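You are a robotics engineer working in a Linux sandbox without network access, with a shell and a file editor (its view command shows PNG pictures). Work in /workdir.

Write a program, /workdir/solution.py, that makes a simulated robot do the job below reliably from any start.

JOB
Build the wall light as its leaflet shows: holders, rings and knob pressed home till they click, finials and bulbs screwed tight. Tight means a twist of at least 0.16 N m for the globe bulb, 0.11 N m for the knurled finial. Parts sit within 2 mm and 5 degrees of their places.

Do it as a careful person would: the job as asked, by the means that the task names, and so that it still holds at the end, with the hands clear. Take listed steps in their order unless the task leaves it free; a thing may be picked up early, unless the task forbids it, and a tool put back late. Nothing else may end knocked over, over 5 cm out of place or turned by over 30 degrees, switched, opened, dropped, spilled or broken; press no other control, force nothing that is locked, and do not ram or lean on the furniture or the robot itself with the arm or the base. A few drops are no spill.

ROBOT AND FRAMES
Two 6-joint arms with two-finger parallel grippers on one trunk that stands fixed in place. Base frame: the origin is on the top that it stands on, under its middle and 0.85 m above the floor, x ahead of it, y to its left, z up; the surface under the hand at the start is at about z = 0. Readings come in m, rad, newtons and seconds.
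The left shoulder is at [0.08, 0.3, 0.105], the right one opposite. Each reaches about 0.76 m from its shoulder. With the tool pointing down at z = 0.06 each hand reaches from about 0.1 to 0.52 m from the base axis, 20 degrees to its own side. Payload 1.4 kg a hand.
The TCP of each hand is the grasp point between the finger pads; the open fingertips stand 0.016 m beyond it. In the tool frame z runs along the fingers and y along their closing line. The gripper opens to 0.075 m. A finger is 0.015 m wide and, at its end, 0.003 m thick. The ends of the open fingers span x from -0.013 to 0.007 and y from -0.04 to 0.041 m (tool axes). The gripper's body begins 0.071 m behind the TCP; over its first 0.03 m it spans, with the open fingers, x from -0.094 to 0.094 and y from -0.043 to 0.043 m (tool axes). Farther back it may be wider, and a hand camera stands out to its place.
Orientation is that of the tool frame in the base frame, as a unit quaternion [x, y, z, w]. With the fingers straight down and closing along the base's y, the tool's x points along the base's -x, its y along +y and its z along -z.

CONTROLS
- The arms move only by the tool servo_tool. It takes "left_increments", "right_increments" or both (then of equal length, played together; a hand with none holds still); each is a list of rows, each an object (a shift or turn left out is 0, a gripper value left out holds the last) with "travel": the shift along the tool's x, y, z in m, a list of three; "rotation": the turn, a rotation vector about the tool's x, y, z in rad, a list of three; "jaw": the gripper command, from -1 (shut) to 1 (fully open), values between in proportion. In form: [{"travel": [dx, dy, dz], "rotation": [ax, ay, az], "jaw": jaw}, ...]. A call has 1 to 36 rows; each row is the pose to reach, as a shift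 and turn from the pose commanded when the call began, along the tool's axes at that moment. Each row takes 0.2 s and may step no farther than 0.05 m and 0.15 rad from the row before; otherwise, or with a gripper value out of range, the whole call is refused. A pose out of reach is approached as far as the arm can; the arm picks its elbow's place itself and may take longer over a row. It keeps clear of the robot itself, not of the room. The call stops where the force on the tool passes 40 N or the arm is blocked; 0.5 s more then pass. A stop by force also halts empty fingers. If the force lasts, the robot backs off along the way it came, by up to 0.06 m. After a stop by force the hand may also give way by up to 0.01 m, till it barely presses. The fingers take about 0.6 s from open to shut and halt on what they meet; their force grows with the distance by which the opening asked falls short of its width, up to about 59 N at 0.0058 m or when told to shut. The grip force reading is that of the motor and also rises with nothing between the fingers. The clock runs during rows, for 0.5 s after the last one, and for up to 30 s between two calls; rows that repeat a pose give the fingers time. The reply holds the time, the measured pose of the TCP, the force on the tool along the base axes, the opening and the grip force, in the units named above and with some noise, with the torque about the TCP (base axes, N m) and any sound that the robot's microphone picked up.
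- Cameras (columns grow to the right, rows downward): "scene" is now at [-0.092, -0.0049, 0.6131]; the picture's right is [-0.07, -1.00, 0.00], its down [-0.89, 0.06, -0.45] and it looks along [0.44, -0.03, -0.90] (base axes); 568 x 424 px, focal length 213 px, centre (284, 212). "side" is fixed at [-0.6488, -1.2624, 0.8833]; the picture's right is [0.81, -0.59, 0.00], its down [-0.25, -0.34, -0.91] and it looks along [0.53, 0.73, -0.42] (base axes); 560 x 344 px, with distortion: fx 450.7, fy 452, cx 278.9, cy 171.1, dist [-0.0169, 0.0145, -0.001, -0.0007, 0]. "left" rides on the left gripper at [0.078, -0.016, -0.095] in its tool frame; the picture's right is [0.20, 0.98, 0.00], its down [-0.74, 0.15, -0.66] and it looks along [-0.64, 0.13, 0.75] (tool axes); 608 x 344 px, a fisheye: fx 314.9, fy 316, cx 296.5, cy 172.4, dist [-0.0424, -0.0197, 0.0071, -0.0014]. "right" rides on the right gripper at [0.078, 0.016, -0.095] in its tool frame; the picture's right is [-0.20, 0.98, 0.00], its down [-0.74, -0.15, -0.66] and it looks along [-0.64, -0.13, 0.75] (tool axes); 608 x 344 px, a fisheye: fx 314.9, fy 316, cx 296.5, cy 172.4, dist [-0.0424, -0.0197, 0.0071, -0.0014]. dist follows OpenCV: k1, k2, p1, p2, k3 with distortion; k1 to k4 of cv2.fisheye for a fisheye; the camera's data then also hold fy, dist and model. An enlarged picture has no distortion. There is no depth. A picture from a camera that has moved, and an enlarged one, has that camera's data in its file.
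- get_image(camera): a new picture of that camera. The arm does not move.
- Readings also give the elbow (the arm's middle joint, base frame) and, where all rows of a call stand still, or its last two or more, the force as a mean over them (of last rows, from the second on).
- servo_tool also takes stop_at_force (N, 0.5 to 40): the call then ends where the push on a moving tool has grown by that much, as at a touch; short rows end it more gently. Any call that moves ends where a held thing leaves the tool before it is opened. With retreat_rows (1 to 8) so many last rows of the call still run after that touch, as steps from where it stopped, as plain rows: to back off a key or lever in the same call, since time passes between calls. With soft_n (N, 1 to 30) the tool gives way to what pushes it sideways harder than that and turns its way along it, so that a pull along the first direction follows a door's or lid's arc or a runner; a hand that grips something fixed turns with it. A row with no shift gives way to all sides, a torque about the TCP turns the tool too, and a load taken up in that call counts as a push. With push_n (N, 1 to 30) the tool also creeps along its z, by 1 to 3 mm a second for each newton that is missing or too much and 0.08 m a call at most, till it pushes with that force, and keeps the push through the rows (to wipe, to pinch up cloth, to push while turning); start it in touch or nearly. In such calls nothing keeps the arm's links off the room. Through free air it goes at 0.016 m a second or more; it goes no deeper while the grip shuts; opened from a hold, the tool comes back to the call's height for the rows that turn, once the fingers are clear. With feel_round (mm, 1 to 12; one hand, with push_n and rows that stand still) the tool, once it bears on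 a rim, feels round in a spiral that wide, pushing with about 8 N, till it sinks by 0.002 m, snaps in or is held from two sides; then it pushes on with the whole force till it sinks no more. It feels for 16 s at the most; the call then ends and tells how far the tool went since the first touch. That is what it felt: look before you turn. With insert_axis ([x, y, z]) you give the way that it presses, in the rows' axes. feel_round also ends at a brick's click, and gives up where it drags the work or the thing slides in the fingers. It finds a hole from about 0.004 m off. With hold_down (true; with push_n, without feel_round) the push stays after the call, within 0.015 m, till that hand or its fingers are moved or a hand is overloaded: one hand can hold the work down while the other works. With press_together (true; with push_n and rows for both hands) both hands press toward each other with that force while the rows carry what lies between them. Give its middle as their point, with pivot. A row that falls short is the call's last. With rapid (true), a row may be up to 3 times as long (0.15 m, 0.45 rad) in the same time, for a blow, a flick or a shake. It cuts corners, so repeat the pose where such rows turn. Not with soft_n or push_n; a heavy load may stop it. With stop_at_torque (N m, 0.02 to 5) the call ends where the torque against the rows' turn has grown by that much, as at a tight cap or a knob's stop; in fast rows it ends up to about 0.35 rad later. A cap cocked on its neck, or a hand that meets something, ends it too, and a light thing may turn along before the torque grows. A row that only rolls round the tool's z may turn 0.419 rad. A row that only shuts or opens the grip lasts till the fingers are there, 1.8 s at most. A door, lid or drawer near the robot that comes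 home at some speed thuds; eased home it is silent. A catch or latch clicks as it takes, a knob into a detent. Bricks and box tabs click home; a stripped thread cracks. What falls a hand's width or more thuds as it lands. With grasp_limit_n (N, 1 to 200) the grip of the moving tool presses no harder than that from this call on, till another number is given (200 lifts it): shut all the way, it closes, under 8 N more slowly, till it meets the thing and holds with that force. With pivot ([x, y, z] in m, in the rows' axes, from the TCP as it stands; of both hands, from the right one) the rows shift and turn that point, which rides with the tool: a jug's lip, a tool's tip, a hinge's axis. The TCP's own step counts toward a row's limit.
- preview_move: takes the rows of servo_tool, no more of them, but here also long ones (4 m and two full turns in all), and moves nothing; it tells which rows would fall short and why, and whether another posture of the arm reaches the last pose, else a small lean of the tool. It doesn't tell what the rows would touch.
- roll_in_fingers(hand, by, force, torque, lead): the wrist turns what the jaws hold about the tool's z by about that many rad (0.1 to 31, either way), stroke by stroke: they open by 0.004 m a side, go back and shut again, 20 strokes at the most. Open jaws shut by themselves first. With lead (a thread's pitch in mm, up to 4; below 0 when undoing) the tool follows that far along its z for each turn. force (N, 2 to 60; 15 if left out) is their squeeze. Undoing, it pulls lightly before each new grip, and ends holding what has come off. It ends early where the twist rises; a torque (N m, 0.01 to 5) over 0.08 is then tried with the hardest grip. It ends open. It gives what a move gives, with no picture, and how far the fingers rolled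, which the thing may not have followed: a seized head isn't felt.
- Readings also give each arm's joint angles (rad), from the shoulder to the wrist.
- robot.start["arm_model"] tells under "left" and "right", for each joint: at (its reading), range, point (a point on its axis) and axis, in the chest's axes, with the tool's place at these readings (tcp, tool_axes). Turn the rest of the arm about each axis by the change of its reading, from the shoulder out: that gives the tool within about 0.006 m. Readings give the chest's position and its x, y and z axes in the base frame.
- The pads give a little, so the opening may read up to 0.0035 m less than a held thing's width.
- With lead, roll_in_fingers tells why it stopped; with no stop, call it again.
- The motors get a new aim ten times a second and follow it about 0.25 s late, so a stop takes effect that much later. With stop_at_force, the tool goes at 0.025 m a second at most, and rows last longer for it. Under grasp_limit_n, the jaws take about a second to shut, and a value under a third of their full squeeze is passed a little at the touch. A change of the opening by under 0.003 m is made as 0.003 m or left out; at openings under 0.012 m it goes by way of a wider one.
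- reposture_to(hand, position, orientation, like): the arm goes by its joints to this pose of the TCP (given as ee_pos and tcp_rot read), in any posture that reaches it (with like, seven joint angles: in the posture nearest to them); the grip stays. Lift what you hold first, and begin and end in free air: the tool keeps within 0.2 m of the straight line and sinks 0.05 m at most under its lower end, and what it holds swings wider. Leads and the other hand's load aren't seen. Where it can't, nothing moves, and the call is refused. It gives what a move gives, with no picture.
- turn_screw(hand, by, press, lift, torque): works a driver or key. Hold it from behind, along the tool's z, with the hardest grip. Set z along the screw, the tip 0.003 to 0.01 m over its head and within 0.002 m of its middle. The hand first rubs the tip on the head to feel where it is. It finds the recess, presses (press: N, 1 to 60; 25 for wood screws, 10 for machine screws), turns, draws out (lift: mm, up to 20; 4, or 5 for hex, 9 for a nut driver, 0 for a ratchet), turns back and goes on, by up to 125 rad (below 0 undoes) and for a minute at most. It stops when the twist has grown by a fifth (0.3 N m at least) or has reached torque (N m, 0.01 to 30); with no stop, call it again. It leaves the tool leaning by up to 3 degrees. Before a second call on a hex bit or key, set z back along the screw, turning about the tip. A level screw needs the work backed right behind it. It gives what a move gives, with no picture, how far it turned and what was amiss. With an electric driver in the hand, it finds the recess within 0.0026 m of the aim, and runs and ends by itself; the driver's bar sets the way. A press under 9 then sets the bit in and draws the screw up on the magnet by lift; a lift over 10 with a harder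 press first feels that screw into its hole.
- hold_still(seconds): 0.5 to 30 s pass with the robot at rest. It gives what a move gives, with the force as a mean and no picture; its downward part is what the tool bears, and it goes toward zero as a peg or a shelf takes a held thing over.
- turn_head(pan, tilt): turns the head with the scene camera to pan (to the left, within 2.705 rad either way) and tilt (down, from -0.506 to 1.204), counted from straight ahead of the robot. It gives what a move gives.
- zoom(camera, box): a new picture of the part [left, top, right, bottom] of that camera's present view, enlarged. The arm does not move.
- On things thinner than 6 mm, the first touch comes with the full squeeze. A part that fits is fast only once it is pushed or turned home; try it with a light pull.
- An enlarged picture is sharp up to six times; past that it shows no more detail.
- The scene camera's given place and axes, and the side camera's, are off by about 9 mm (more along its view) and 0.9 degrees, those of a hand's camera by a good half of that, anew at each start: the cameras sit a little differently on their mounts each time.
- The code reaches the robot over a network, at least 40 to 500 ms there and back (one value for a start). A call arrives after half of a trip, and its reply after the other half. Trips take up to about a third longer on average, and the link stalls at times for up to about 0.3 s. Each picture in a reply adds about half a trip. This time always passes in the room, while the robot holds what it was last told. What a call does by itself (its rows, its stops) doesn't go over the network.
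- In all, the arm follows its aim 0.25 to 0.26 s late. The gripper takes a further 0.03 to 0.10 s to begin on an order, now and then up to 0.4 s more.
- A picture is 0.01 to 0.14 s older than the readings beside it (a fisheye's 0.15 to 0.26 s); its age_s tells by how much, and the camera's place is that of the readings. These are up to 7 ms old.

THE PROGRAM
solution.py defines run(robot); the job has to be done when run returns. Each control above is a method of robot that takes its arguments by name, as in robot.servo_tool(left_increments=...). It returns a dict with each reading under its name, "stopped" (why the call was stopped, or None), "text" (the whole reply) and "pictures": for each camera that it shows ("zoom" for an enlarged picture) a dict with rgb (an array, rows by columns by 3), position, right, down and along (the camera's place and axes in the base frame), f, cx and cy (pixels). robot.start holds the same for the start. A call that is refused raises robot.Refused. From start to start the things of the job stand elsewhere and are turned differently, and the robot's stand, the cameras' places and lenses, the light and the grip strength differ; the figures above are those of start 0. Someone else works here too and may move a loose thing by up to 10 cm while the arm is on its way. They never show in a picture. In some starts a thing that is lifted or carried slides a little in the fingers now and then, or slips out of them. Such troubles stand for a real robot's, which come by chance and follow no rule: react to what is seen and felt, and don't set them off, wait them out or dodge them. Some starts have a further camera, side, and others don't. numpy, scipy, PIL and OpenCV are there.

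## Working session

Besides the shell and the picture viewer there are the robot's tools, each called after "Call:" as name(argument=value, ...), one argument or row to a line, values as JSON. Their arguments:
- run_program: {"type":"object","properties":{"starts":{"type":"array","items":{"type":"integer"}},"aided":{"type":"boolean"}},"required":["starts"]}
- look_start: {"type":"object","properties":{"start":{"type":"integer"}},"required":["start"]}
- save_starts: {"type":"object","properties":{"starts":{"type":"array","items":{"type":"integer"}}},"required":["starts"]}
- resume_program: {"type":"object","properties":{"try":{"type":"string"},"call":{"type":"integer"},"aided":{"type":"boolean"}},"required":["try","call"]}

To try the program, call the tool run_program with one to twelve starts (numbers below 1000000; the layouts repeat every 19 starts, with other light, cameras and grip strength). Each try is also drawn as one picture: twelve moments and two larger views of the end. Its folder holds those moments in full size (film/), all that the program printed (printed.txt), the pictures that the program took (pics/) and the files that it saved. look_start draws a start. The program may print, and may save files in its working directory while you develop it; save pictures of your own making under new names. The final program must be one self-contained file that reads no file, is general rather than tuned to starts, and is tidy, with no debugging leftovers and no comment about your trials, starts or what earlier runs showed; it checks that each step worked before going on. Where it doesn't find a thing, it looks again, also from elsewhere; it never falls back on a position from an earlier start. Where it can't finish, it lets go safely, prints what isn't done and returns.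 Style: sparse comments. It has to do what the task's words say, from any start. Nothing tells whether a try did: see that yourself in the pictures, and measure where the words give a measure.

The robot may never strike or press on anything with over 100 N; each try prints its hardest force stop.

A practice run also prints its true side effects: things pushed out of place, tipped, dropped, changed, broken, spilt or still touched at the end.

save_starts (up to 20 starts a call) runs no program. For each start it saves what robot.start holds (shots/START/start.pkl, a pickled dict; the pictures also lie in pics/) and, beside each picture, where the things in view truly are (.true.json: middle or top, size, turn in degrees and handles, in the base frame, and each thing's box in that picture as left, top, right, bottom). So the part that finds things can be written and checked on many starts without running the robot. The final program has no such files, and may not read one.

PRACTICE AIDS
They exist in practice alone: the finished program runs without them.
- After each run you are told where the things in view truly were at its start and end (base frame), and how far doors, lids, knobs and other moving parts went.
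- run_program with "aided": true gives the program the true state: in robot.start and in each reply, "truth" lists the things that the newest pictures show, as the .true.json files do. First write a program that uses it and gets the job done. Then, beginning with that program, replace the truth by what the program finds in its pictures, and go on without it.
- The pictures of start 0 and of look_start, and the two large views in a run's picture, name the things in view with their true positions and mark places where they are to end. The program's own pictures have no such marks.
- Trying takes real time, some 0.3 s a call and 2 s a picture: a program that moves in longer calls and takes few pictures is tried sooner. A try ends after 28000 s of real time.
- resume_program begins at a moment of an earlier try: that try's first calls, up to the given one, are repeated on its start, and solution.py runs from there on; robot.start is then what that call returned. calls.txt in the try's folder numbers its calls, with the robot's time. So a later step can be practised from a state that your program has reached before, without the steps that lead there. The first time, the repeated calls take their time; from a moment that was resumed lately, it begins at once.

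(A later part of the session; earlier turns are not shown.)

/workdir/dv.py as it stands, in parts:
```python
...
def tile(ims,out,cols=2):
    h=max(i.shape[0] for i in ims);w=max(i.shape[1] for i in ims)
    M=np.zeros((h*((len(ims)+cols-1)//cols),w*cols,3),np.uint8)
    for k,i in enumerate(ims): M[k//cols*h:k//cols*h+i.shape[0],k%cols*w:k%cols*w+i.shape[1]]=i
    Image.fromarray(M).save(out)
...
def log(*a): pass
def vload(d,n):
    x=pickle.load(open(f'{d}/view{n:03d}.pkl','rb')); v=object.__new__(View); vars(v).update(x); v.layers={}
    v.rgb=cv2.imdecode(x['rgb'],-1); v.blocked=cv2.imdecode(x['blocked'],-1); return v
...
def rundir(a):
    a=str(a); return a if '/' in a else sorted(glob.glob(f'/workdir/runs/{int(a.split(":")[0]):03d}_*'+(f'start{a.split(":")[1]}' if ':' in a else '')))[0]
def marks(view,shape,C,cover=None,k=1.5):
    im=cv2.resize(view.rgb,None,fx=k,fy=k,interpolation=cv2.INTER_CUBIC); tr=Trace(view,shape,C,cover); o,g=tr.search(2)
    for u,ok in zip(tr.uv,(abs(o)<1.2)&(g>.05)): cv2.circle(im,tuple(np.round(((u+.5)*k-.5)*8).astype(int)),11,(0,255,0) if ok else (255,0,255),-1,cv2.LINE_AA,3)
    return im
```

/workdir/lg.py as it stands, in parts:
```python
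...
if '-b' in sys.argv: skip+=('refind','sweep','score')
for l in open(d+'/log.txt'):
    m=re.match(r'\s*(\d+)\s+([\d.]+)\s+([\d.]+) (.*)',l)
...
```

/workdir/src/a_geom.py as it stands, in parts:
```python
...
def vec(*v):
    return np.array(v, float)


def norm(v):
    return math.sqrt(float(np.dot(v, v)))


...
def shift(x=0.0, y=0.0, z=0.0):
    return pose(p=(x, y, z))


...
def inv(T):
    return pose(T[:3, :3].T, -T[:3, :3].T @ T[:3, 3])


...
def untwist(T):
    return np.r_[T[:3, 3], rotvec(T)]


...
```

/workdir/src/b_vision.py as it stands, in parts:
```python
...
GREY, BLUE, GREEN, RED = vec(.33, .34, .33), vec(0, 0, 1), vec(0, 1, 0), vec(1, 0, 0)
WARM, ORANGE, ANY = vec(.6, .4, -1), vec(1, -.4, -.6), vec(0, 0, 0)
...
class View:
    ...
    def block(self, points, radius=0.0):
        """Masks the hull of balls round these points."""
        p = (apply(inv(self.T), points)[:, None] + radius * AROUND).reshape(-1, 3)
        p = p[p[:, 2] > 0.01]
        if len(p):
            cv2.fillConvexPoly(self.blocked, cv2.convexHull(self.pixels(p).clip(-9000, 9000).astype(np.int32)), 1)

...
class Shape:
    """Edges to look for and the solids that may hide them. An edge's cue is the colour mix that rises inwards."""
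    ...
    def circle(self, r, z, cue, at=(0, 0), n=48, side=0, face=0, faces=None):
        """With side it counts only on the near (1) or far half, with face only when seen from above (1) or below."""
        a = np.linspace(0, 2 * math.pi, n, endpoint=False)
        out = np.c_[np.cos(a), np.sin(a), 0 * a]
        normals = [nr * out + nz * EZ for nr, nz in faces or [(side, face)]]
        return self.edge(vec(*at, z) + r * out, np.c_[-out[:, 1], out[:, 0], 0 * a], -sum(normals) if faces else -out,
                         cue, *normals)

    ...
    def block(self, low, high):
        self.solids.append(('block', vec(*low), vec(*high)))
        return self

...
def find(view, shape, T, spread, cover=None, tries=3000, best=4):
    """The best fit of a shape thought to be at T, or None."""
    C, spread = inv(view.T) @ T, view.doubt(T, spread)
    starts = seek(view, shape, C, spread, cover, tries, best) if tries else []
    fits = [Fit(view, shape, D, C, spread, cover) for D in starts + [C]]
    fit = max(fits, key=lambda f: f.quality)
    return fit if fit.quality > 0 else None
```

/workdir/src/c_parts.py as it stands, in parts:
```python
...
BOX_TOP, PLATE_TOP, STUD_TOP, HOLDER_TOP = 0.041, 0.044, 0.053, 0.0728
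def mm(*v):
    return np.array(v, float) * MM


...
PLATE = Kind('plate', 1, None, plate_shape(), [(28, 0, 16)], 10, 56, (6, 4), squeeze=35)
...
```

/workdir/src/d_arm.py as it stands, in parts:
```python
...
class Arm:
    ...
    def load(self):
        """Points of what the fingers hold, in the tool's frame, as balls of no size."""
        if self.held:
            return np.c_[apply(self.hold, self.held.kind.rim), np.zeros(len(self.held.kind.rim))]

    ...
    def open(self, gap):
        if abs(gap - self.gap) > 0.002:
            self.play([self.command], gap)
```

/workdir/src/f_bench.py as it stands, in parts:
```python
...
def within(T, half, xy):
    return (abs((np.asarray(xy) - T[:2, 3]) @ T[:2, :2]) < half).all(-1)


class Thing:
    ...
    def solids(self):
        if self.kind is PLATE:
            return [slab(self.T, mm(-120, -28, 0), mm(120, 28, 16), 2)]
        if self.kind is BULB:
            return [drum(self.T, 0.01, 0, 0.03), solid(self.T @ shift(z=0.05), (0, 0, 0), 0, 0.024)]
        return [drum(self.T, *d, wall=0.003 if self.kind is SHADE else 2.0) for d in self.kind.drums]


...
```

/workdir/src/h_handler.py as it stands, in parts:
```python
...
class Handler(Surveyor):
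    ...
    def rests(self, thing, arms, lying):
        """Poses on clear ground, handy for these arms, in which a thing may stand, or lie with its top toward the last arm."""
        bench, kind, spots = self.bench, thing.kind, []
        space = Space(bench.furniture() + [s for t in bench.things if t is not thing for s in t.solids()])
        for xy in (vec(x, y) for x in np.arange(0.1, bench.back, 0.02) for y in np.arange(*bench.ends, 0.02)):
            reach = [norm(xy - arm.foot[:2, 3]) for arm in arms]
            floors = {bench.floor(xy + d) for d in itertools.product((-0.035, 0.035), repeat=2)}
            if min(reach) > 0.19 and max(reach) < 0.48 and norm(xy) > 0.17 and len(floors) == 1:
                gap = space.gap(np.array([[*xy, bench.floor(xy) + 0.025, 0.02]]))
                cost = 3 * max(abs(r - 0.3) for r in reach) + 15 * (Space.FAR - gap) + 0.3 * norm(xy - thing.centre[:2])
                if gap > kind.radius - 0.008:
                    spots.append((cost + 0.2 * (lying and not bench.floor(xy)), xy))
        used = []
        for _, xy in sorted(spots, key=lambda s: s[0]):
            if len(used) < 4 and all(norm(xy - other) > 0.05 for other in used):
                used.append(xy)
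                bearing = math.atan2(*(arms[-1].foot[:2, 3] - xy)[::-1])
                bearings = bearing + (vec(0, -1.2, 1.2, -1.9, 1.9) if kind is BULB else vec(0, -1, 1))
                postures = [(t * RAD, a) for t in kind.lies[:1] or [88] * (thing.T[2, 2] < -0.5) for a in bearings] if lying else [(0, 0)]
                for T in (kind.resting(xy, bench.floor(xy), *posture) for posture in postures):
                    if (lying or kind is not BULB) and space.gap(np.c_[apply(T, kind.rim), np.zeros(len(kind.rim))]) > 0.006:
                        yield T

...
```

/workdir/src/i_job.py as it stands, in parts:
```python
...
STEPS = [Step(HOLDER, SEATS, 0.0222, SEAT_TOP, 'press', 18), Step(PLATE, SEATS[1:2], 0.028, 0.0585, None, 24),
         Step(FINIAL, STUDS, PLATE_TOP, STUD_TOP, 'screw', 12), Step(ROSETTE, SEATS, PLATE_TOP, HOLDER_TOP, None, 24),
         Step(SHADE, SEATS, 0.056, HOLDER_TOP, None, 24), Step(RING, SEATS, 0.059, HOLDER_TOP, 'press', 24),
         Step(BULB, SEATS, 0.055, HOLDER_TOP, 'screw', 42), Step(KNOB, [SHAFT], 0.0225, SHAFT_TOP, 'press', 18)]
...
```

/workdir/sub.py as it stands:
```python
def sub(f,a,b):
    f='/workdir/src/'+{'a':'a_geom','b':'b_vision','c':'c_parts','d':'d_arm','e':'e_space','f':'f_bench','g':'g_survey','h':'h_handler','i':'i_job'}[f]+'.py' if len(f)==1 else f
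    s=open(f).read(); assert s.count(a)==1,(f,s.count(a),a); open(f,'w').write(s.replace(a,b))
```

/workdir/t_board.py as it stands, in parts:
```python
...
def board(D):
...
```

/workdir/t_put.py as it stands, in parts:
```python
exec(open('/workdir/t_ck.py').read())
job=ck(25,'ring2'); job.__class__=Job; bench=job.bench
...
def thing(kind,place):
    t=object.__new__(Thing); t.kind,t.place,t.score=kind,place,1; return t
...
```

View /workdir/tmp/a.png

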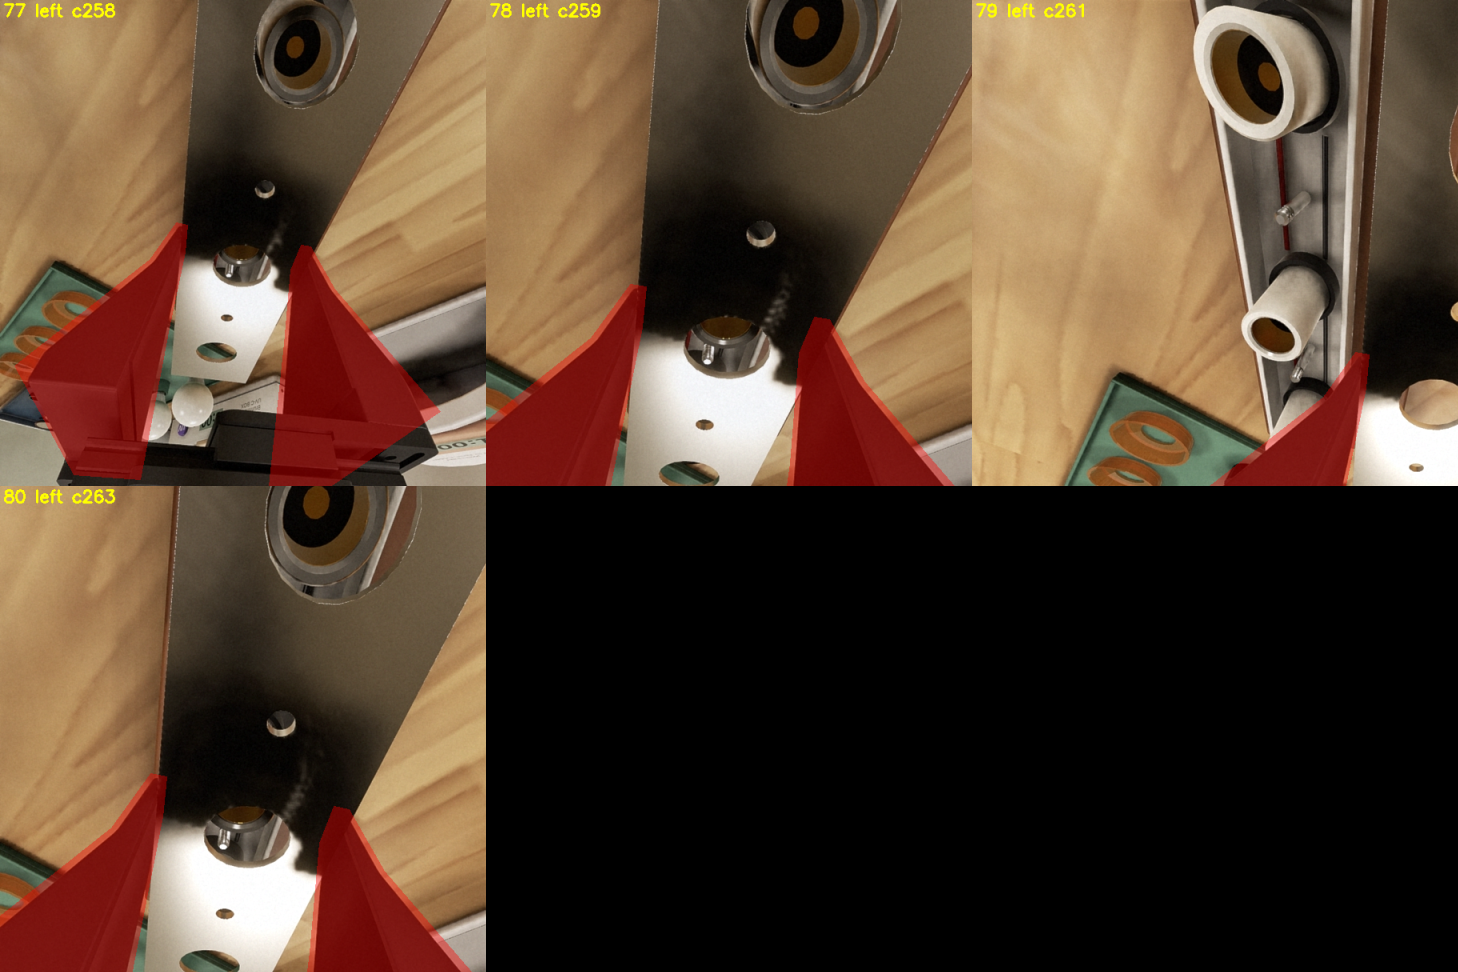

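```bash
cd /workdir && cat src/b_vision.py
```

```text
# ------------------------------------------------------------------ vision

GREY, BLUE, GREEN, RED = vec(.33, .34, .33), vec(0, 0, 1), vec(0, 1, 0), vec(1, 0, 0)
WARM, ORANGE, ANY = vec(.6, .4, -1), vec(1, -.4, -.6), vec(0, 0, 0)
WOOD = vec(205, 166, 108)
AROUND = np.array([unit(v) for v in itertools.product((-1, 0, 1), repeat=3) if any(v)])


def camera_pose(picture):
    u, _, v = np.linalg.svd(np.c_[picture['right'], picture['down'], picture['along']])
    return pose(u @ v, picture['position'])


class View:
    """A pinhole picture; T is the best guess of the camera's pose."""

    def __init__(self, picture):
        self.rgb = picture['rgb']
        self.f, self.centre = picture['f'], vec(picture['cx'] - 0.5, picture['cy'] - 0.5)
        self.T = self.told = camera_pose(picture)
        self.size = vec(self.rgb.shape[1], self.rgb.shape[0])
        self.blocked = np.zeros(self.rgb.shape[:2], np.uint8)
        self.layers, self.cov, self.wood = {}, np.zeros((6, 6)), WOOD

    def reduced(self, k):
        small = copy.copy(self)
        small.size, small.f, small.centre, small.layers = self.size // k, self.f / k, (self.centre + 0.5) / k - 0.5, {}
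        w, h = small.size.astype(int)
        small.rgb = cv2.resize(self.rgb[:h * k, :w * k], (w, h), interpolation=cv2.INTER_AREA)
        small.blocked = self.blocked[k // 2::k, k // 2::k][:h, :w].copy()
        return small

    def wood_colour(self):
        """The colour of the bench top as this camera shows it."""
        uv = self.project([(x, y, 0) for x in np.arange(0.02, 0.44, 0.008) for y in np.arange(-0.5, 0.7, 0.008)])
        colours = sample(self.rgb, uv[self.usable(uv)][None])[0].astype(float)
        t = np.log(colours + 8)
        colours = colours[(t[:, 1] - t[:, 2] > 0.25) & (t[:, 0] - t[:, 1] > 0.06) & (t[:, 1] > 4.5)]
        return np.median(colours[colours[:, 1] >= np.median(colours[:, 1])], 0) if len(colours) > 100 else None

    def tint(self, name):
        """Which pixels have this colour, judged against the wood."""
        if name not in self.layers:
            rgb = cv2.GaussianBlur(self.rgb.astype(np.float32), (0, 0), 0.9) * (WOOD / self.wood).astype(np.float32)
            t = np.log(rgb + 8) - np.log(WOOD + 8).astype(np.float32)
            red, yellow, light = t[..., 0] - t[..., 1], t[..., 1] - t[..., 2], t[..., 1]
            shade = np.minimum(light, 0)
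            redder, yellower = red + 0.3 * shade, yellow + 0.4 * shade
            green = (red < -0.29) & (yellow > -0.37) & (yellow < 0.1) & (light > -1.3)
            brass = ((yellower > 0.17) & (redder < 0.16 + 0.3 * yellower)) | ((yellow > 0.12) & (red < -0.08)) | (yellow > 0.5)
            self.layers.update(
                green=green, white=(yellow < -0.18) & (red > -0.29) & (light > -0.4),
                black=((light < -1.05) & (red < 0.16)) | ((light < -0.3) & (yellow < -0.27) & (red > -0.29)),
                shiny=brass | (cv2.GaussianBlur(self.rgb[..., 1], (3, 3), 0) > 243),
                amber=(redder > 0.07) & (yellower > 0.03) & (light > -0.9),
                wood=(abs(redder + 0.02) < 0.11) & (yellower < 0.17) & (yellower > -0.2) & (light > -0.9))
        return self.layers[name]

    def doubt(self, T, spread):
        """The twists by which a thing at T may seem off: its own spread and the camera's."""
        A = adjoint(inv(T))
        return np.linalg.cholesky(A @ self.cov @ A.T + spread @ spread.T + 1e-12 * np.eye(6))

    def tone(self, blur=0.8):
        if blur not in self.layers:
            self.layers[blur] = cv2.GaussianBlur(np.log(self.rgb.astype(np.float32) + 25), (0, 0), blur)
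        return self.layers[blur]

    def response(self, cue, slack):
        """For 16 directions: is there an edge of this cue within slack pixels? At half size."""
        key = tuple(cue), slack
        if key not in self.layers:
            gx, gy = (cv2.Sobel(self.tone(), cv2.CV_32F, *d, scale=0.25) for d in ((1, 0), (0, 1)))
            if cue.any():
                gx, gy = gx @ cue.astype(np.float32), gy @ cue.astype(np.float32)
            else:
                k = (gx * gx + gy * gy).argmax(2)[..., None]
                gx, gy = np.take_along_axis(gx, k, 2)[..., 0], np.take_along_axis(gy, k, 2)[..., 0]
            size, way = cv2.cartToPolar(gx, gy)
            size = np.clip((size - 0.04) / 0.16, 0, 1) * (self.blocked == 0)
            disc = cv2.getStructuringElement(cv2.MORPH_ELLIPSE, (2 * slack + 1,) * 2)
            maps = []
            for k in range(16):
                agree = np.cos(way - np.float32(k * math.pi / 8))
                m = (255 * size * np.clip(((agree if cue.any() else abs(agree)) - 0.85) / 0.1, 0, 1)).astype(np.uint8)
                maps.append(cv2.blur(cv2.dilate(m, disc), (slack | 1,) * 2)[::2, ::2])
            self.layers[key] = np.array(maps)
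        return self.layers[key]

    def pixels(self, points):
        points = np.asarray(points)
        return self.f * points[..., :2] / np.maximum(points[..., 2:], 1e-4) + self.centre

    def project(self, points):
        return self.pixels(apply(inv(self.T), points))

    def rays(self, uv):
        xy = (np.asarray(uv, float) - self.centre) / self.f
        return np.concatenate([xy, np.ones(xy.shape[:-1] + (1,))], -1)

    def on_level(self, uv, z):
        d = self.rays(uv) @ self.T[:3, :3].T
        return self.T[:3, 3] + d * ((z - self.T[2, 3]) / d[..., 2:])

    def block(self, points, radius=0.0):
        """Masks the hull of balls round these points."""
        p = (apply(inv(self.T), points)[:, None] + radius * AROUND).reshape(-1, 3)
        p = p[p[:, 2] > 0.01]
        if len(p):
            cv2.fillConvexPoly(self.blocked, cv2.convexHull(self.pixels(p).clip(-9000, 9000).astype(np.int32)), 1)

    def without(self, shape, T):
        """A copy in which the edges of a known shape are masked."""
        other = copy.copy(self)
        other.blocked, other.layers = self.blocked.copy(), {}
        trace, px = Trace(self, shape, inv(self.T) @ T), self.f / norm(T[:3, 3] - self.T[:3, 3])
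        for uv, along in zip(trace.uv, trace.normal[:, ::-1] * (1, -1) * 0.0016 * px):
            cv2.line(other.blocked, *(tuple((uv + s * along).round().astype(int)) for s in (-1, 1)), 1, round(0.002 * px))
        return other

    def usable(self, uv, border=3):
        ok = ((uv >= border) & (uv < self.size - 1 - border)).all(-1)
        ij = np.where(ok[..., None], uv, 0).astype(int)
        return ok & (self.blocked[ij[..., 1], ij[..., 0]] == 0)


def sample(image, uv):
    uv = np.asarray(uv, np.float32)
    return cv2.remap(image, uv[..., 0], uv[..., 1], cv2.INTER_LINEAR, borderMode=cv2.BORDER_REPLICATE)


class Shape:
    """Edges to look for and the solids that may hide them. An edge's cue is the colour mix that rises inwards."""

    def __init__(self):
        self.fixed, self.turned, self.solids = [], [], []

    def edge(self, points, tangents, inward, cue, front=0.0, back=0.0):
        """It is seen where the normal front faces the eye or the normal back does, but not both."""
        self.fixed.append((points, *(np.broadcast_to(v, points.shape) for v in (tangents, inward, cue, front, back))))
        return self

    def line(self, a, b, inward, cue, step=0.002, front=0.0, back=0.0):
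        a, b = vec(*a), vec(*b)
        n = max(2, int(norm(b - a) / step))
        return self.edge(a + np.outer((np.arange(n) + 0.5) / n, b - a), unit(b - a), inward, cue, front, back)

    def oblong(self, half_x, half_y, z, cue, y=0.0, trim=0.002, between=None):
        """With between, it is a silhouette: the crease of two faces whose normals rise by these angles."""
        for out, along, a, b, step in ((EY, EX, half_y, half_x, 0.003), (EX, EY, half_x, half_y, 0.0015)):
            for s in (-1, 1):
                middle, half = vec(0, y, z) + s * a * out, (b - trim) * along
                faces = [s * out * math.cos(e) + EZ * math.sin(e) for e in between or ()]
                self.line(middle - half, middle + half, -unit(sum(faces)) if faces else -s * out, cue, step, *faces)
        return self

    def circle(self, r, z, cue, at=(0, 0), n=48, side=0, face=0, faces=None):
        """With side it counts only on the near (1) or far half, with face only when seen from above (1) or below."""
        a = np.linspace(0, 2 * math.pi, n, endpoint=False)
        out = np.c_[np.cos(a), np.sin(a), 0 * a]
        normals = [nr * out + nz * EZ for nr, nz in faces or [(side, face)]]
        return self.edge(vec(*at, z) + r * out, np.c_[-out[:, 1], out[:, 0], 0 * a], -sum(normals) if faces else -out,
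                         cue, *normals)

    def outline(self, profile, cue, at=(0, 0), step=0.0014):
        """The silhouette of a round body with the given (radius, height) profile, from the bottom up."""
        profile = np.array(profile, float)
        normals = [unit((dz, -dr)) for dr, dz in np.diff(profile, axis=0)]
        for (r, z), a, b in zip(profile[1:-1], normals, normals[1:]):
            if a[0] * b[1] - a[1] * b[0] > 0:
                self.circle(r, z, cue, at, max(12, int(2 * math.pi * r / step)), faces=(a, b))
        self.turned.append((profile, cue, vec(*at, 0), step))
        return self

    def block(self, low, high):
        self.solids.append(('block', vec(*low), vec(*high)))
        return self

    def tube(self, inner, outer, low, high, at=(0, 0)):
        self.solids.append(('tube', vec(*at), inner, outer, low, high))
        return self

    def ball(self, r, z, at=(0, 0)):
        self.solids.append(('ball', vec(*at, z), r))
        return self

    def add(self, other, x=0.0, y=0.0, z=0.0, edges=True):
        d = vec(x, y, z)
        if edges:
            self.fixed += [(g[0] + d,) + g[1:] for g in other.fixed]
            self.turned += [(profile + (0, z), c, at + (x, y, 0), step) for profile, c, at, step in other.turned]
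        for s in other.solids:
            self.solids.append((s[0], s[1] + d, s[2] + d) if s[0] == 'block' else (s[0], s[1] + d, s[2])
                               if s[0] == 'ball' else (s[0], s[1] + d[:2], s[2], s[3], s[4] + z, s[5] + z))
        return self

    def hides(self, points, eye):
        rays = eye - points
        length = np.linalg.norm(rays, axis=1)
        rays = rays / length[:, None] + 1e-9
        hidden = np.zeros(len(points), bool)
        slack = 0.0003

        def slab(low, high, axis):
            a, b = (low + slack - points[:, axis]) / rays[:, axis], (high - slack - points[:, axis]) / rays[:, axis]
            return np.minimum(a, b), np.maximum(a, b)

        def within(centre, r):
            o, d = points[:, :len(centre)] - centre, rays[:, :len(centre)]
            a, b = (d * d).sum(1), (o * d).sum(1)
            disc = b * b - a * ((o * o).sum(1) - r * r)
            root = np.sqrt(np.maximum(disc, 0))
            return np.where(disc > 0, (-b - root) / a, 9), np.where(disc > 0, (-b + root) / a, -9)

        for s in self.solids:
            if s[0] == 'block':
                spans = [slab(s[1][k], s[2][k], k) for k in range(3)]
            elif s[0] == 'ball':
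                spans = [within(s[1], s[2] - slack)]
            else:
                spans = [slab(s[4], s[5], 2), within(s[1], s[3] - slack)]
            first = np.max([a for a, _ in spans] + [0 * length], 0)
            last = np.min([b for _, b in spans] + [length], 0)
            hit = last > first
            if s[0] == 'tube' and s[2] > 0:
                a, b = within(s[1], s[2] + slack)
                hit &= (first < a) | (last > b)
            hidden |= hit
        return hidden

    def edges(self, eye):
        """Points, tangents, inward directions and cues of the edges seen from eye."""
        groups = list(self.fixed)
        for profile, cue, at, step in self.turned:
            e = eye - at
            far, bearing = math.hypot(e[0], e[1]) + 1e-9, math.atan2(e[1], e[0])
            for (r0, z0), (r1, z1) in zip(profile[:-1], profile[1:]):
                span = math.hypot(r1 - r0, z1 - z0)
                nr, nz = (z1 - z0) / span, (r0 - r1) / span
                c = (nr * r0 - nz * (e[2] - z0)) / (nr * far + 1e-12)
                if abs(c) >= 0.995:
                    continue
                n = max(1, round(span / step))
                s = (np.arange(n)[:, None] + 0.5) / n
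                for a in (bearing + math.acos(c), bearing - math.acos(c)):
                    out = heading(a)
                    groups.append((at + out * (r0 + s * (r1 - r0)) + EZ * (z0 + s * (z1 - z0)),
                                   np.tile(unit(out * (r1 - r0) + EZ * (z1 - z0)), (n, 1)),
                                   np.tile(-out * nr - EZ * nz, (n, 1)), np.tile(cue, (n, 1)), *np.zeros((2, n, 3))))
        points, tangents, inward, cues, front, back = (np.concatenate(g) for g in zip(*groups))
        seen = np.flatnonzero((((eye - points) * front).sum(1) >= 0) != (((eye - points) * back).sum(1) > 0))
        seen = seen[~self.hides(points[seen], eye)]
        return points[seen], tangents[seen], inward[seen], cues[seen]


class Trace:
    """The visible edges of a shape in a picture; C is the shape's pose in the camera's frame."""

    def __init__(self, view, shape, C, cover=None, clip=True):
        eye = inv(C)[:3, 3]
        points, tangents, inward, cues = shape.edges(eye)
        inside = apply(C, points)
        uv = view.pixels(inside)
        keep = inside[:, 2] > 0.02
        if clip:
            keep &= view.usable(uv)
        for other, D in cover or ():
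            keep &= ~other.hides(apply(inv(D), inside), inv(D)[:3, 3])
        t = view.pixels(apply(C, points + 1e-4 * tangents)) - uv
        normal = np.c_[-t[:, 1], t[:, 0]] / (np.linalg.norm(t, axis=1)[:, None] + 1e-12)
        normal *= np.where(((view.pixels(apply(C, points + 1e-4 * inward)) - uv) * normal).sum(1) < 0, -1, 1)[:, None]
        self.view, self.total = view, len(points)
        self.points, self.uv, self.normal, self.cues = points[keep], uv[keep], normal[keep], cues[keep]

    def search(self, reach):
        """Offsets along the normals to the likeliest edges, and their contrast."""
        steps = np.arange(-math.ceil(reach) - 2, math.ceil(reach) + 3, 1.0)
        along = np.c_[self.normal[:, 1], -self.normal[:, 0]]
        grid = self.uv[:, None] + steps[None, :, None] * self.normal[:, None]
        tone = self.view.tone()
        rows = sum(sample(tone, grid + k * along[:, None]) for k in (-1.2, 0, 1.2)) / 3
        rise = rows[:, 2:] - rows[:, :-2]
        free = ~self.cues.any(1)
        g = np.where(free[:, None], 0.6 * np.linalg.norm(rise, axis=2), np.einsum('nsc,nc->ns', rise, self.cues))
        g = g * self.view.usable(grid[:, 1:-1], 0)
        peak = (g[:, 1:-1] >= g[:, :-2]) & (g[:, 1:-1] > g[:, 2:])
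        score = np.sqrt(np.clip(g[:, 1:-1], 0, 0.4)) * peak * np.exp(-0.5 * (steps[2:-2] / reach) ** 2)
        k, i = score.argmax(1), np.arange(len(g))
        a, b, c = g[i, k], g[i, k + 1], g[i, k + 2]
        offset = steps[k + 2] + np.clip(0.5 * (a - c) / np.minimum(a - 2 * b + c, -1e-6), -1, 1)
        return offset, np.where(score[i, k] > 0, b, 0)

    def slopes(self, C):
        """How the edges move along their normals as the shape shifts and turns in its own frame."""
        p = apply(C, self.points)
        n = self.view.f / p[:, 2:] * np.c_[self.normal, -(self.normal * p[:, :2]).sum(1) / p[:, 2]] @ C[:3, :3]
        return np.c_[n, np.cross(self.points, n)]


def seek(view, shape, C, spread, cover=None, tries=3000, best=4):
    """The likeliest poses near C; spread's columns are the twists by which C may be off."""
    trace = Trace(view, shape, C, cover, clip=False)
    if len(trace.points) < 8:
        return []
    rng = np.random.default_rng(len(trace.points))
    pick = rng.permutation(len(trace.points))[:260]
    points, cues = trace.points[pick].astype(np.float32), trace.cues[pick]
    ways = np.round(np.arctan2(trace.normal[pick, 1], trace.normal[pick, 0]) / (math.pi / 8)).astype(int) % 16
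    kinds, kind = np.unique(cues, axis=0, return_inverse=True)
    moves = np.sqrt(np.median(((trace.slopes(C) @ spread) ** 2).sum(1)))

    def score(twists, slack):
        R = (C[:3, :3] @ Rotation.from_rotvec(twists[:, 3:]).as_matrix()).astype(np.float32)
        uv = view.pixels(points @ R.transpose(0, 2, 1) + apply(C, twists[:, :3]).astype(np.float32)[:, None])
        seen = view.usable(uv)
        ij = (np.where(seen[..., None], uv + 1, 0) / 2).astype(int)
        maps = np.array([view.response(c, slack) for c in kinds])
        hits = maps[kind.ravel(), ways, ij[..., 1], ij[..., 0]] / 255
        return np.where(seen, hits, 0.25).mean(1)

    z = rng.normal(size=(tries, spread.shape[1]))
    z[0] = 0
    scale = 1.0
    for count in (40, 20, 10, best):
        slack = min((2, 4, 8), key=lambda s: abs(s - 0.3 * moves * scale))
        value = score(z @ spread.T, slack) - 0.003 * (z * z).sum(1)
        kept = []
        for i in np.argsort(-value)[:600]:
            if not kept or ((z[kept] - z[i]) ** 2).sum(1).min() > 0.1:
                kept.append(i)
                if len(kept) == count:
                    break
        leaders = z[kept]
        scale *= 0.42
        z = np.r_[leaders, np.repeat(leaders, tries // (2 * len(kept)), 0)]
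        z[len(kept):] += scale * rng.normal(size=z[len(kept):].shape)
    return [C @ twist(spread @ v) for v in leaders]


class Fit:
    """A shape's pose C in the camera's frame, drawn to the picture's edges but held near a guess."""

    def __init__(self, view, shape, C, guess, spread, cover=None, reaches=(7, 5, 3, 2, 2)):
        self.view, self.C, self.quality, self.count, self.info = view, C, 0.0, 0, np.zeros((6, 6))
        stiffness = np.linalg.inv(spread @ spread.T + 1e-13 * np.eye(6))
        grain = max(1.0, 0.00025 * view.f / norm(C[:3, 3]))
        for reach in np.multiply(reaches, grain):
            trace = Trace(view, shape, self.C, cover)
            if len(trace.points) < 12:
                self.quality = 0.0
                return
            offset, contrast = trace.search(reach)
            J, away, step = trace.slopes(self.C), untwist(inv(guess) @ self.C), np.zeros(6)
            sure = np.clip((contrast - 0.03) / 0.1, 0, 1) * 2 / reach
            for _ in range(4):
                weight = sure / (1 + ((offset - J @ step) / (0.3 * reach)) ** 2) ** 2
                self.info = J.T @ (J * weight[:, None])
                step = np.linalg.solve(self.info + stiffness, J.T @ (weight * offset) - stiffness @ away)
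            self.C = self.C @ twist(step)
            good = (abs(offset - J @ step) < 1.2 * grain) & (contrast > 0.05)
            self.quality, self.count = good.sum() / max(len(good), 0.35 * trace.total), int(good.sum())
        self.T = view.T @ self.C


def find(view, shape, T, spread, cover=None, tries=3000, best=4):
    """The best fit of a shape thought to be at T, or None."""
    C, spread = inv(view.T) @ T, view.doubt(T, spread)
    starts = seek(view, shape, C, spread, cover, tries, best) if tries else []
    fits = [Fit(view, shape, D, C, spread, cover) for D in starts + [C]]
    fit = max(fits, key=lambda f: f.quality)
    return fit if fit.quality > 0 else None
```

```bash
cd /workdir && cat ex/p1.py; cat dv.py; python3 - <<'E'
import json,glob
f=sorted(glob.glob('shots/0/pics/*.true.json'))
print(f[:2]); print(open(f[0]).read()[:600] if f else '')
E
```

```text
def develop(robot):
    job = restore(robot, '/workdir/runs/034_start50/ck_holder2.pkl')
    step, at = STEPS[1], SEATS[1]
    place = shift(*at, step.height)
    arm = job.advance(job.bench.loose(PLATE), job.bench.board @ place, step.rise, step.lean)
    for dx, dy, dyaw in [(0,0,0),(1,0,0),(-1,0,0),(0,1,0),(0,-1,0),(0,0,10),(0,0,-10),(1,1,10),(-1,-1,10),(0,2,0),(2,0,0),(0,0,20),(0,0,0)]:
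        job.carry(arm, job.bench.board @ place, step.rise)
        board = job.aim(arm, at)
        target = board @ place @ shift(dx * MM, dy * MM) @ spin(dyaw * MM)
        ok = job.lower(arm, step, target, 0.0012) is not None
        log('RESULT', dx, dy, dyaw, ok); print(dx, dy, dyaw, ok)
        if ok:
            job.sight_held(arm)
            job.draw_off(arm, step, target)
# offline helpers
import glob,pickle,sys,os,time
for _f in sorted(glob.glob('/workdir/src/[a-z]_*.py')): exec(open(_f).read())
from PIL import Image
np.set_printoptions(precision=4,suppress=True,linewidth=200)
def recs(d,tag=None):
    out=[pickle.load(open(f,'rb')) for f in sorted(glob.glob(d+'/rec*.pkl'))]
    return [p for p in out if tag is None or p['tag']==tag]
def draw(view,shape,C,k=2,img=None,col=(0,255,255)):
    im=cv2.resize(view.rgb,None,fx=k,fy=k,interpolation=cv2.INTER_CUBIC) if img is None else img
    for u in Trace(view,shape,C).uv: cv2.circle(im,tuple(np.round(((u+.5)*k-.5)*8).astype(int)),7,col,-1,cv2.LINE_AA,3)
    return im
def tile(ims,out,cols=2):
    h=max(i.shape[0] for i in ims);w=max(i.shape[1] for i in ims)
    M=np.zeros((h*((len(ims)+cols-1)//cols),w*cols,3),np.uint8)
    for k,i in enumerate(ims): M[k//cols*h:k//cols*h+i.shape[0],k%cols*w:k%cols*w+i.shape[1]]=i
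    Image.fromarray(M).save(out)
def gn(view,shape,C,sched=(10,6,4,3,2,2),prior=None):
    for reach in sched:
        tr=Trace(view,shape,C); o,g=tr.search(reach); J=tr.slopes(C); w0=np.clip(g/0.1,0,1)*(g>0.03); d=np.zeros(6)
        for it in range(4):
            w=w0/(1+((o-J@d)/(reach*0.35))**2)
            d=np.linalg.solve(J.T@(J*w[:,None])+np.diag([1e3]*3+[30]*3),J.T@(w*o))
        C=C@twist(d)
    return C,np.mean((np.abs(o-J@d)<1)&(g>0.03))
import json
def truth_of(s):
    th={}
    for f in glob.glob(f'/workdir/shots/{s%19}/pics/*.true.json'):
        for t in json.load(open(f))['things']: th[(t['name'],tuple(t['centre']))]=t
    return list(th.values())
def log(*a): pass
def vload(d,n):
    x=pickle.load(open(f'{d}/view{n:03d}.pkl','rb')); v=object.__new__(View); vars(v).update(x); v.layers={}
    v.rgb=cv2.imdecode(x['rgb'],-1); v.blocked=cv2.imdecode(x['blocked'],-1); return v
def vall(d): return [vload(d,int(f[-7:-4])) for f in sorted(glob.glob(d+'/view*.pkl'))]
def shown(v,k=1.0):
    im=v.rgb.copy(); im[v.blocked>0]=im[v.blocked>0]*.6+np.array((100,0,0))
    cv2.putText(im,'%d %s c%d'%(v.n,v.cam,v.call),(4,20),0,.7,(255,255,0),2)
    return cv2.resize(im,None,fx=k,fy=k,interpolation=cv2.INTER_AREA)
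def rundir(a):
    a=str(a); return a if '/' in a else sorted(glob.glob(f'/workdir/runs/{int(a.split(":")[0]):03d}_*'+(f'start{a.split(":")[1]}' if ':' in a else '')))[0]
def marks(view,shape,C,cover=None,k=1.5):
    im=cv2.resize(view.rgb,None,fx=k,fy=k,interpolation=cv2.INTER_CUBIC); tr=Trace(view,shape,C,cover); o,g=tr.search(2)
    for u,ok in zip(tr.uv,(abs(o)<1.2)&(g>.05)): cv2.circle(im,tuple(np.round(((u+.5)*k-.5)*8).astype(int)),11,(0,255,0) if ok else (255,0,255),-1,cv2.LINE_AA,3)
    return im
['shots/0/pics/000_left.true.json', 'shots/0/pics/000_right.true.json']
{"time_s": 0.0, "things": [{"name": "light backboard", "centre": [0.351, -0.002, 0.027], "size": [0.27, 0.1, 0.053], "yaw": -78.0, "tilt": 0, "foot_top_z": [0.0, 0.053], "box": [-22, -128, 173, 70]}, {"name": "rosette", "centre": [0.328, 0.198, 0.011], "size": [0.044, 0.044, 0.012], "yaw": 145.0, "tilt": 0, "foot_top_z": [0.005, 0.017], "box": [147, -74, 227, -3]}, {"name": "amber shade", "centre": [0.238, -0.224, 0.012], "size": [0.058, 0.058, 0.014], "yaw": -90.0, "tilt": 0, "foot_top_z": [0.005, 0.019]}, {"name": "rosette", "centre": [0.305, 0.297, 0.011], "size": [0.044, 0.044, 0.012], "ya
```

```bash
cd /workdir && cp -r src tmp/src_bak5 && cat sub.py && python3 - <<'E'
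exec(open('sub.py').read())
sub('b',"""    def block(self, low, high):
        self.solids.append(('block', vec(*low), vec(*high)))
        return self
""","""    def block(self, low, high, holes=()):
        self.solids.append(('block', vec(*low), vec(*high), holes))
        return self
""")
sub('b',"(s[0], s[1] + d, s[2] + d) if s[0] == 'block'","(s[0], s[1] + d, s[2] + d, ()) if s[0] == 'block'")
sub('b',"""            if s[0] == 'tube' and s[2] > 0:
                a, b = within(s[1], s[2] + slack)
""","""            for at, r in s[3] if s[0] == 'block' else [s[1:3]] if s[0] == 'tube' and s[2] > 0 else ():
                a, b = within(at, r + slack)
""")
sub('h',"[88] * (thing.T[2, 2] < -0.5)","[88] * int(thing.T[2, 2] < -0.5)")
E
grep -n "def assembly" -A22 src/f_bench.py; grep -n "def view_from_hand" -A16 src/*.py; grep -n "def levelled" -A5 src/*.py; grep -n "def move_board" -A10 src/*.py
```

```text
def sub(f,a,b):
    f='/workdir/src/'+{'a':'a_geom','b':'b_vision','c':'c_parts','d':'d_arm','e':'e_space','f':'f_bench','g':'g_survey','h':'h_handler','i':'i_job'}[f]+'.py' if len(f)==1 else f
    s=open(f).read(); assert s.count(a)==1,(f,s.count(a),a); open(f,'w').write(s.replace(a,b))
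167:    def assembly(self):
168-        """The board's shape with what is fitted to it."""
169-        fitted = [t for t in self.things if t.fitted]
170-        shape = board_shape(self.covered)
171-        for thing in fitted:
172-            shaded = thing.kind is ROSETTE and any(t.kind is SHADE and t.place[0, 3] == thing.place[0, 3] for t in fitted)
173-            shape.add(thing.kind.outside, *thing.place[:3, 3], edges=not shaded)
174-        return shape
175-
176-    def loose(self, kind=None):
177-        return [t for t in self.things if not t.fitted and kind in (None, t.kind)]
178-
179-    def missing(self, least=0.5):
180-        known = [t.kind for t in self.things if t.fitted or (t.likely and t.score > least)]
181-        return [k for k in (PLATE, *ROUND_KINDS) if known.count(k) < k.count]
182-
183-    def take_in(self, view, kinds, widely=False):
184-        """Adds the parts that a view shows on open ground; widely, also the plain ones among the other things."""
185-        found = []
186-        if PLATE in kinds:
187-            fits = [rest_fit(view, PLATE, shift(z=self.floor(T[:2, 3])) @ T, 0.008, 2000)
188-                    for T in plate_guesses(view, self.open_ground)]
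189-            fits = [f for f in fits if f and f.score > 0.45 and not within(self.board, (0.13, 0.045), apply(f.T, PLATE.rim)[:, :2]).any()]
src/g_survey.py:51:    def view_from_hand(self, arm, point, radius):
src/g_survey.py-52-        view = arm.look(point, radius)
src/g_survey.py-53-        self.bench.mask(view, arm)
src/g_survey.py-54-        return view
src/g_survey.py-55-
src/g_survey.py-56-    def calibrate(self, arm, sights=11):
src/g_survey.py-57-        """Looks at the board from the postures that tell most about the arm's errors; False where too few looks served."""
src/g_survey.py-58-        bench, rng = self.bench, self.rng
src/g_survey.py-59-        self.make_room(arm)
src/g_survey.py-60-        arm.forget()
src/g_survey.py-61-        space, centre = bench.space(arm), apply(bench.board, mm(0, 5, 20))
src/g_survey.py-62-        postures = []
src/g_survey.py-63-        for _ in range(20000):
src/g_survey.py-64-            steep, bearing = rng.uniform(0.1, 0.95), rng.uniform(0, 2 * math.pi)
src/g_survey.py-65-            sight = heading(bearing) * math.sin(steep) - EZ * math.cos(steep)
src/g_survey.py-66-            aim = unit((rng.uniform(-0.45, -0.25), rng.uniform(-0.3, 0.3), 1))
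src/g_survey.py-67-            R = rot(sight * rng.uniform(0, 2 * math.pi)) @ between(aim, sight)
src/f_bench.py:5:def levelled(T, z=0.0):
src/f_bench.py-6-    return shift(T[0, 3], T[1, 3], z) @ spin(math.atan2(T[1, 0], T[0, 0]))
src/f_bench.py-7-
src/f_bench.py-8-
src/f_bench.py-9-def within(T, half, xy):
src/f_bench.py-10-    return (abs((np.asarray(xy) - T[:2, 3]) @ T[:2, :2]) < half).all(-1)
src/f_bench.py:161:    def move_board(self, T):
src/f_bench.py-162-        self.board = T
src/f_bench.py-163-        for thing in self.things:
src/f_bench.py-164-            if thing.fitted:
src/f_bench.py-165-                thing.T = T @ thing.place
src/f_bench.py-166-
src/f_bench.py-167-    def assembly(self):
src/f_bench.py-168-        """The board's shape with what is fitted to it."""
src/f_bench.py-169-        fitted = [t for t in self.things if t.fitted]
src/f_bench.py-170-        shape = board_shape(self.covered)
src/f_bench.py-171-        for thing in fitted:
```

```bash
cd /workdir && cat t_ck.py && cat > t_pl.py <<'E'
exec(open('/workdir/t_ck.py').read())
import re
SHEET = Shape().block(mm(-120,-28,12.7),mm(120,28,16.3),[(mm(x,0),0.0122) for x in (-80,0,80)])
def tops(xs):
    s=Shape()
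    for x in xs: s.circle(0.0088,0,-BLUE,(x,0),60).circle(0.0125,0,ANY,(x,0),60)
    return s
TOPS=tops((-.08,0,.08))
np.set_printoptions(precision=2)
ims=[]
for s in sys.argv[1:]:
    d=rundir(s); job=load(d+'/ck_holder2.pkl'); bench=job.bench
    lines=open(d+'/log.txt').read().splitlines()
    calls=[int(l.split()[0]) for l in lines if 'held plate' in l]
    vs={}
    for f in sorted(glob.glob(d+'/view*.pkl')):
        x=pickle.load(open(f,'rb'))
        if x['call'] in calls: vs[x['call']]=vload(d,x['n'])
    for c in calls:
        v=vs[c]; T=bench.board@shift(0,.013,.028+STEPS[1].rise)
        if norm((v.T@inv(v.eye))[:3,3]-T[:3,3])>0.04: continue
        v.cov*=0
        p=find(v,PLATE.shape,T,np.diag([.002,.002,.002,.01,.04,.01]),tries=4000)
        t=find(v,TOPS,bench.board@shift(0,.013,HOLDER_TOP),np.diag([.0015,.0015,.001,.001,.003,.01]),[(SHEET,p.C)],1000)
        rel=untwist(inv(t.C)@p.C@shift(z=.013))*1e3
        nxt=[re.sub(' +',' ',l[18:70]) for l in lines if 'wiggle' in l and int(l.split()[0])>c][:1]
        print(s,c,'%.2f %.2f %d'%(p.quality,t.quality,t.count),rel,nxt)
        im=marks(v,TOPS,t.C,[(SHEET,p.C)]); ims.append(im[:760,250:750])
tile(ims[:6],'/workdir/tmp/a.png',3)
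E
python3 t_pl.py 37:65 37:59 37:66 37:61
```

```text
exec(open('/workdir/dv.py').read())
_src=open('/workdir/dev_tail.py').read()
import types
class _Robot: pass
_KINDS = {k.name: k for k in (PLATE, *ROUND_KINDS)}
_CLASSES = {c.__name__: c for c in list(globals().values()) if isinstance(c, type) and c.__module__ == Arm.__module__}
exec(_src[_src.index('def _unpack'):_src.index('def checkpoint')])
def ck(run,name):
    return _unpack(pickle.load(open(rundir(run)+f'/ck_{name}.pkl','rb'))[1],None,{})Traceback (most recent call last):
  File "/workdir/t_pl.py", line 12, in <module>
    d=rundir(s); job=load(d+'/ck_holder2.pkl'); bench=job.bench
                     ^^^^
NameError: name 'load' is not defined. Did you mean: 'vload'?
```

```bash
cd /workdir && sed -i "s#job=load(d+'/ck_holder2.pkl')#job=ck(s,'holder2')#" t_pl.py && python3 t_pl.py 37:65 37:59 37:66 37:61 37:58 37:60 37:62 37:63 37:64 37:67 37:68 37:69
```

```text
37:65 258 0.91 0.83 129 [ 3.47 -0.05 14.38  1.89 -5.26 31.47] ['wiggle [31.5 25.5] [ 0.58 0.41 33.94] [1.2 0.1 9.3]']
37:65 273 0.94 0.78 121 [ 1.08 -1.84 10.57  2.37  1.33 26.56] ['wiggle [31.5 25.5] [ 1.6 -0.35 25.89] [ 2.6 -0.4 0']
37:65 290 0.92 0.85 118 [ 0.04  0.43 12.24 -2.59 -3.27 18.58] ['wiggle [31.5 25.5] [ 0.2 -0.03 33.68] [ 0.2 -0.7 8']
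37:59 277 0.96 0.90 133 [ -1.19  -0.3   19.16   5.86 -20.29  24.88] ['wiggle [31.5 25.5] [ 1.35 -0.53 32.15] [ 2.2 -2.9 6']
37:59 290 0.98 0.73 143 [-1.27  0.19  9.77 -0.45  7.58  8.83] ['wiggle [31.5 25.5] [-0.17 -0.27 28.61] [ 4.5 -3. 2']
37:59 305 0.94 0.73 145 [-2.36 -0.64 13.32 -0.44 70.44  2.7 ] ['wiggle [31.5 25.5] [-1.2 -0.37 32.1 ] [ 1.9 -1.5 1']
37:66 236 0.86 0.77 97 [-4.38  3.41 19.37 -2.21 -6.98 -5.96] ['wiggle [31.5 25.5] [ 1.41 -0.86 28.84] [1.1 0.4 2.5]']
37:66 251 0.88 0.81 116 [ -0.06   0.55  11.92   2.4  -39.35  -4.53] ['wiggle [31.5 25.5] [ 2.37 -0.97 28.38] [-2. 0.1 1']
37:66 266 0.81 0.76 118 [ -0.9    0.59   9.93   1.68 -77.69  -1.47] ['wiggle [31.5 25.5] [ 0.33 -1.05 29.6 ] [0.2 0.2 1.7]']
37:66 317 0.82 0.76 122 [  0.41   1.97  14.38  -2.58 -39.61 -10.32] ['wiggle [31.5 25.5] [-1.79 -0.8 33.43] [1.3 1.1 3.7]']
37:66 332 0.78 0.68 146 [-0.01  0.06 10.15 -4.37  8.17  0.61] ['wiggle [31.5 25.5] [-1.66 -1.2 32.68] [-0.2 1.1 2']
37:66 348 0.83 0.65 140 [-0.52  0.52  9.94 -0.85 15.6  -4.68] ['wiggle [31.5 25.5] [ 2.4 -0.79 28.66] [ 0.9 -0.9 3']
37:61 239 0.89 0.61 109 [ 1.2  -1.27  9.88 -1.55 -5.86 19.23] ['wiggle [31.5 25.5] [ 1.14 0.01 32.49] [ 2.7 -0.6 5']
37:61 252 0.93 0.80 135 [ 0.67 -0.27 13.35  0.45  1.63 15.38] ['wiggle [31.5 25.5] [-0.03 0.04 25.02] [ 2.3 -0.6 -0']
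37:61 267 0.92 0.69 127 [  1.37  -0.38  10.97   4.2  -11.25  14.18] ['wiggle [31.5 25.5] [-0.55 0.66 24.48] [ 1.8 -0.1 -1']
37:58 239 0.93 0.79 100 [ 0.1   0.33 13.55  0.22  7.12 20.16] ['wiggle [31.5 25.5] [-0.55 -0.48 22.98] [ 1.2 0.4 -0']
37:60 256 0.85 0.62 78 [ 1.71  2.67 13.15 -0.05  2.43 22.58] ['wiggle [31.5 25.5] [ 0.59 0.06 25.1 ] [ 0.1 -1. -0']
37:62 351 0.93 0.95 124 [ 0.71 -1.12 15.46  2.6  -8.07 -3.5 ] ['wiggle [31.5 25.5] [ 0.42 0.91 26.33] [ 1.6 -1.7 0']
37:63 348 0.88 0.87 138 [ 0.83  1.21 12.43  0.41 10.55 24.31] ['wiggle [31.5 25.5] [-0.15 -0.08 24.88] [3.4 0.3 1.5]']
37:63 364 0.91 0.78 135 [-1.1   0.53 10.89 -1.36  1.05  1.94] ['wiggle [31.5 25.5] [-0.23 -0.53 25.39] [ 1.4 -1.3 -1']
37:64 225 0.86 0.67 85 [-2.56 -2.34 11.07 -4.5  -8.25 17.05] ['wiggle [31.5 25.5] [ 0.73 0.09 26.22] [ 2. -1.1 -0']
37:67 220 0.89 0.81 135 [ -1.48  -0.72  12.03 -11.2   -0.56  20.09] ['wiggle [31.5 25.5] [ 0.09 0.14 26.3 ] [ 2.1 -0.1 -0']
37:68 249 0.88 0.79 103 [ 0.11  1.51 12.74  2.53 -1.77  1.99] ['wiggle [31.5 25.5] [ 0.79 -0.76 24.78] [ 1.1 -0.4 -1']
37:69 232 0.96 0.61 77 [ 1.1   0.95 12.14  8.77  6.55 -4.7 ] ['wiggle [31.5 25.5] [ 0.65 -0.04 32.24] [ 0.8 -1. 5']
37:69 245 0.95 0.67 85 [ 1.4   0.46 11.61  1.4  -1.05  8.06] ['wiggle [31.5 25.5] [ 0.49 0.35 25.46] [ 1.3 -0.9 -0']
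```

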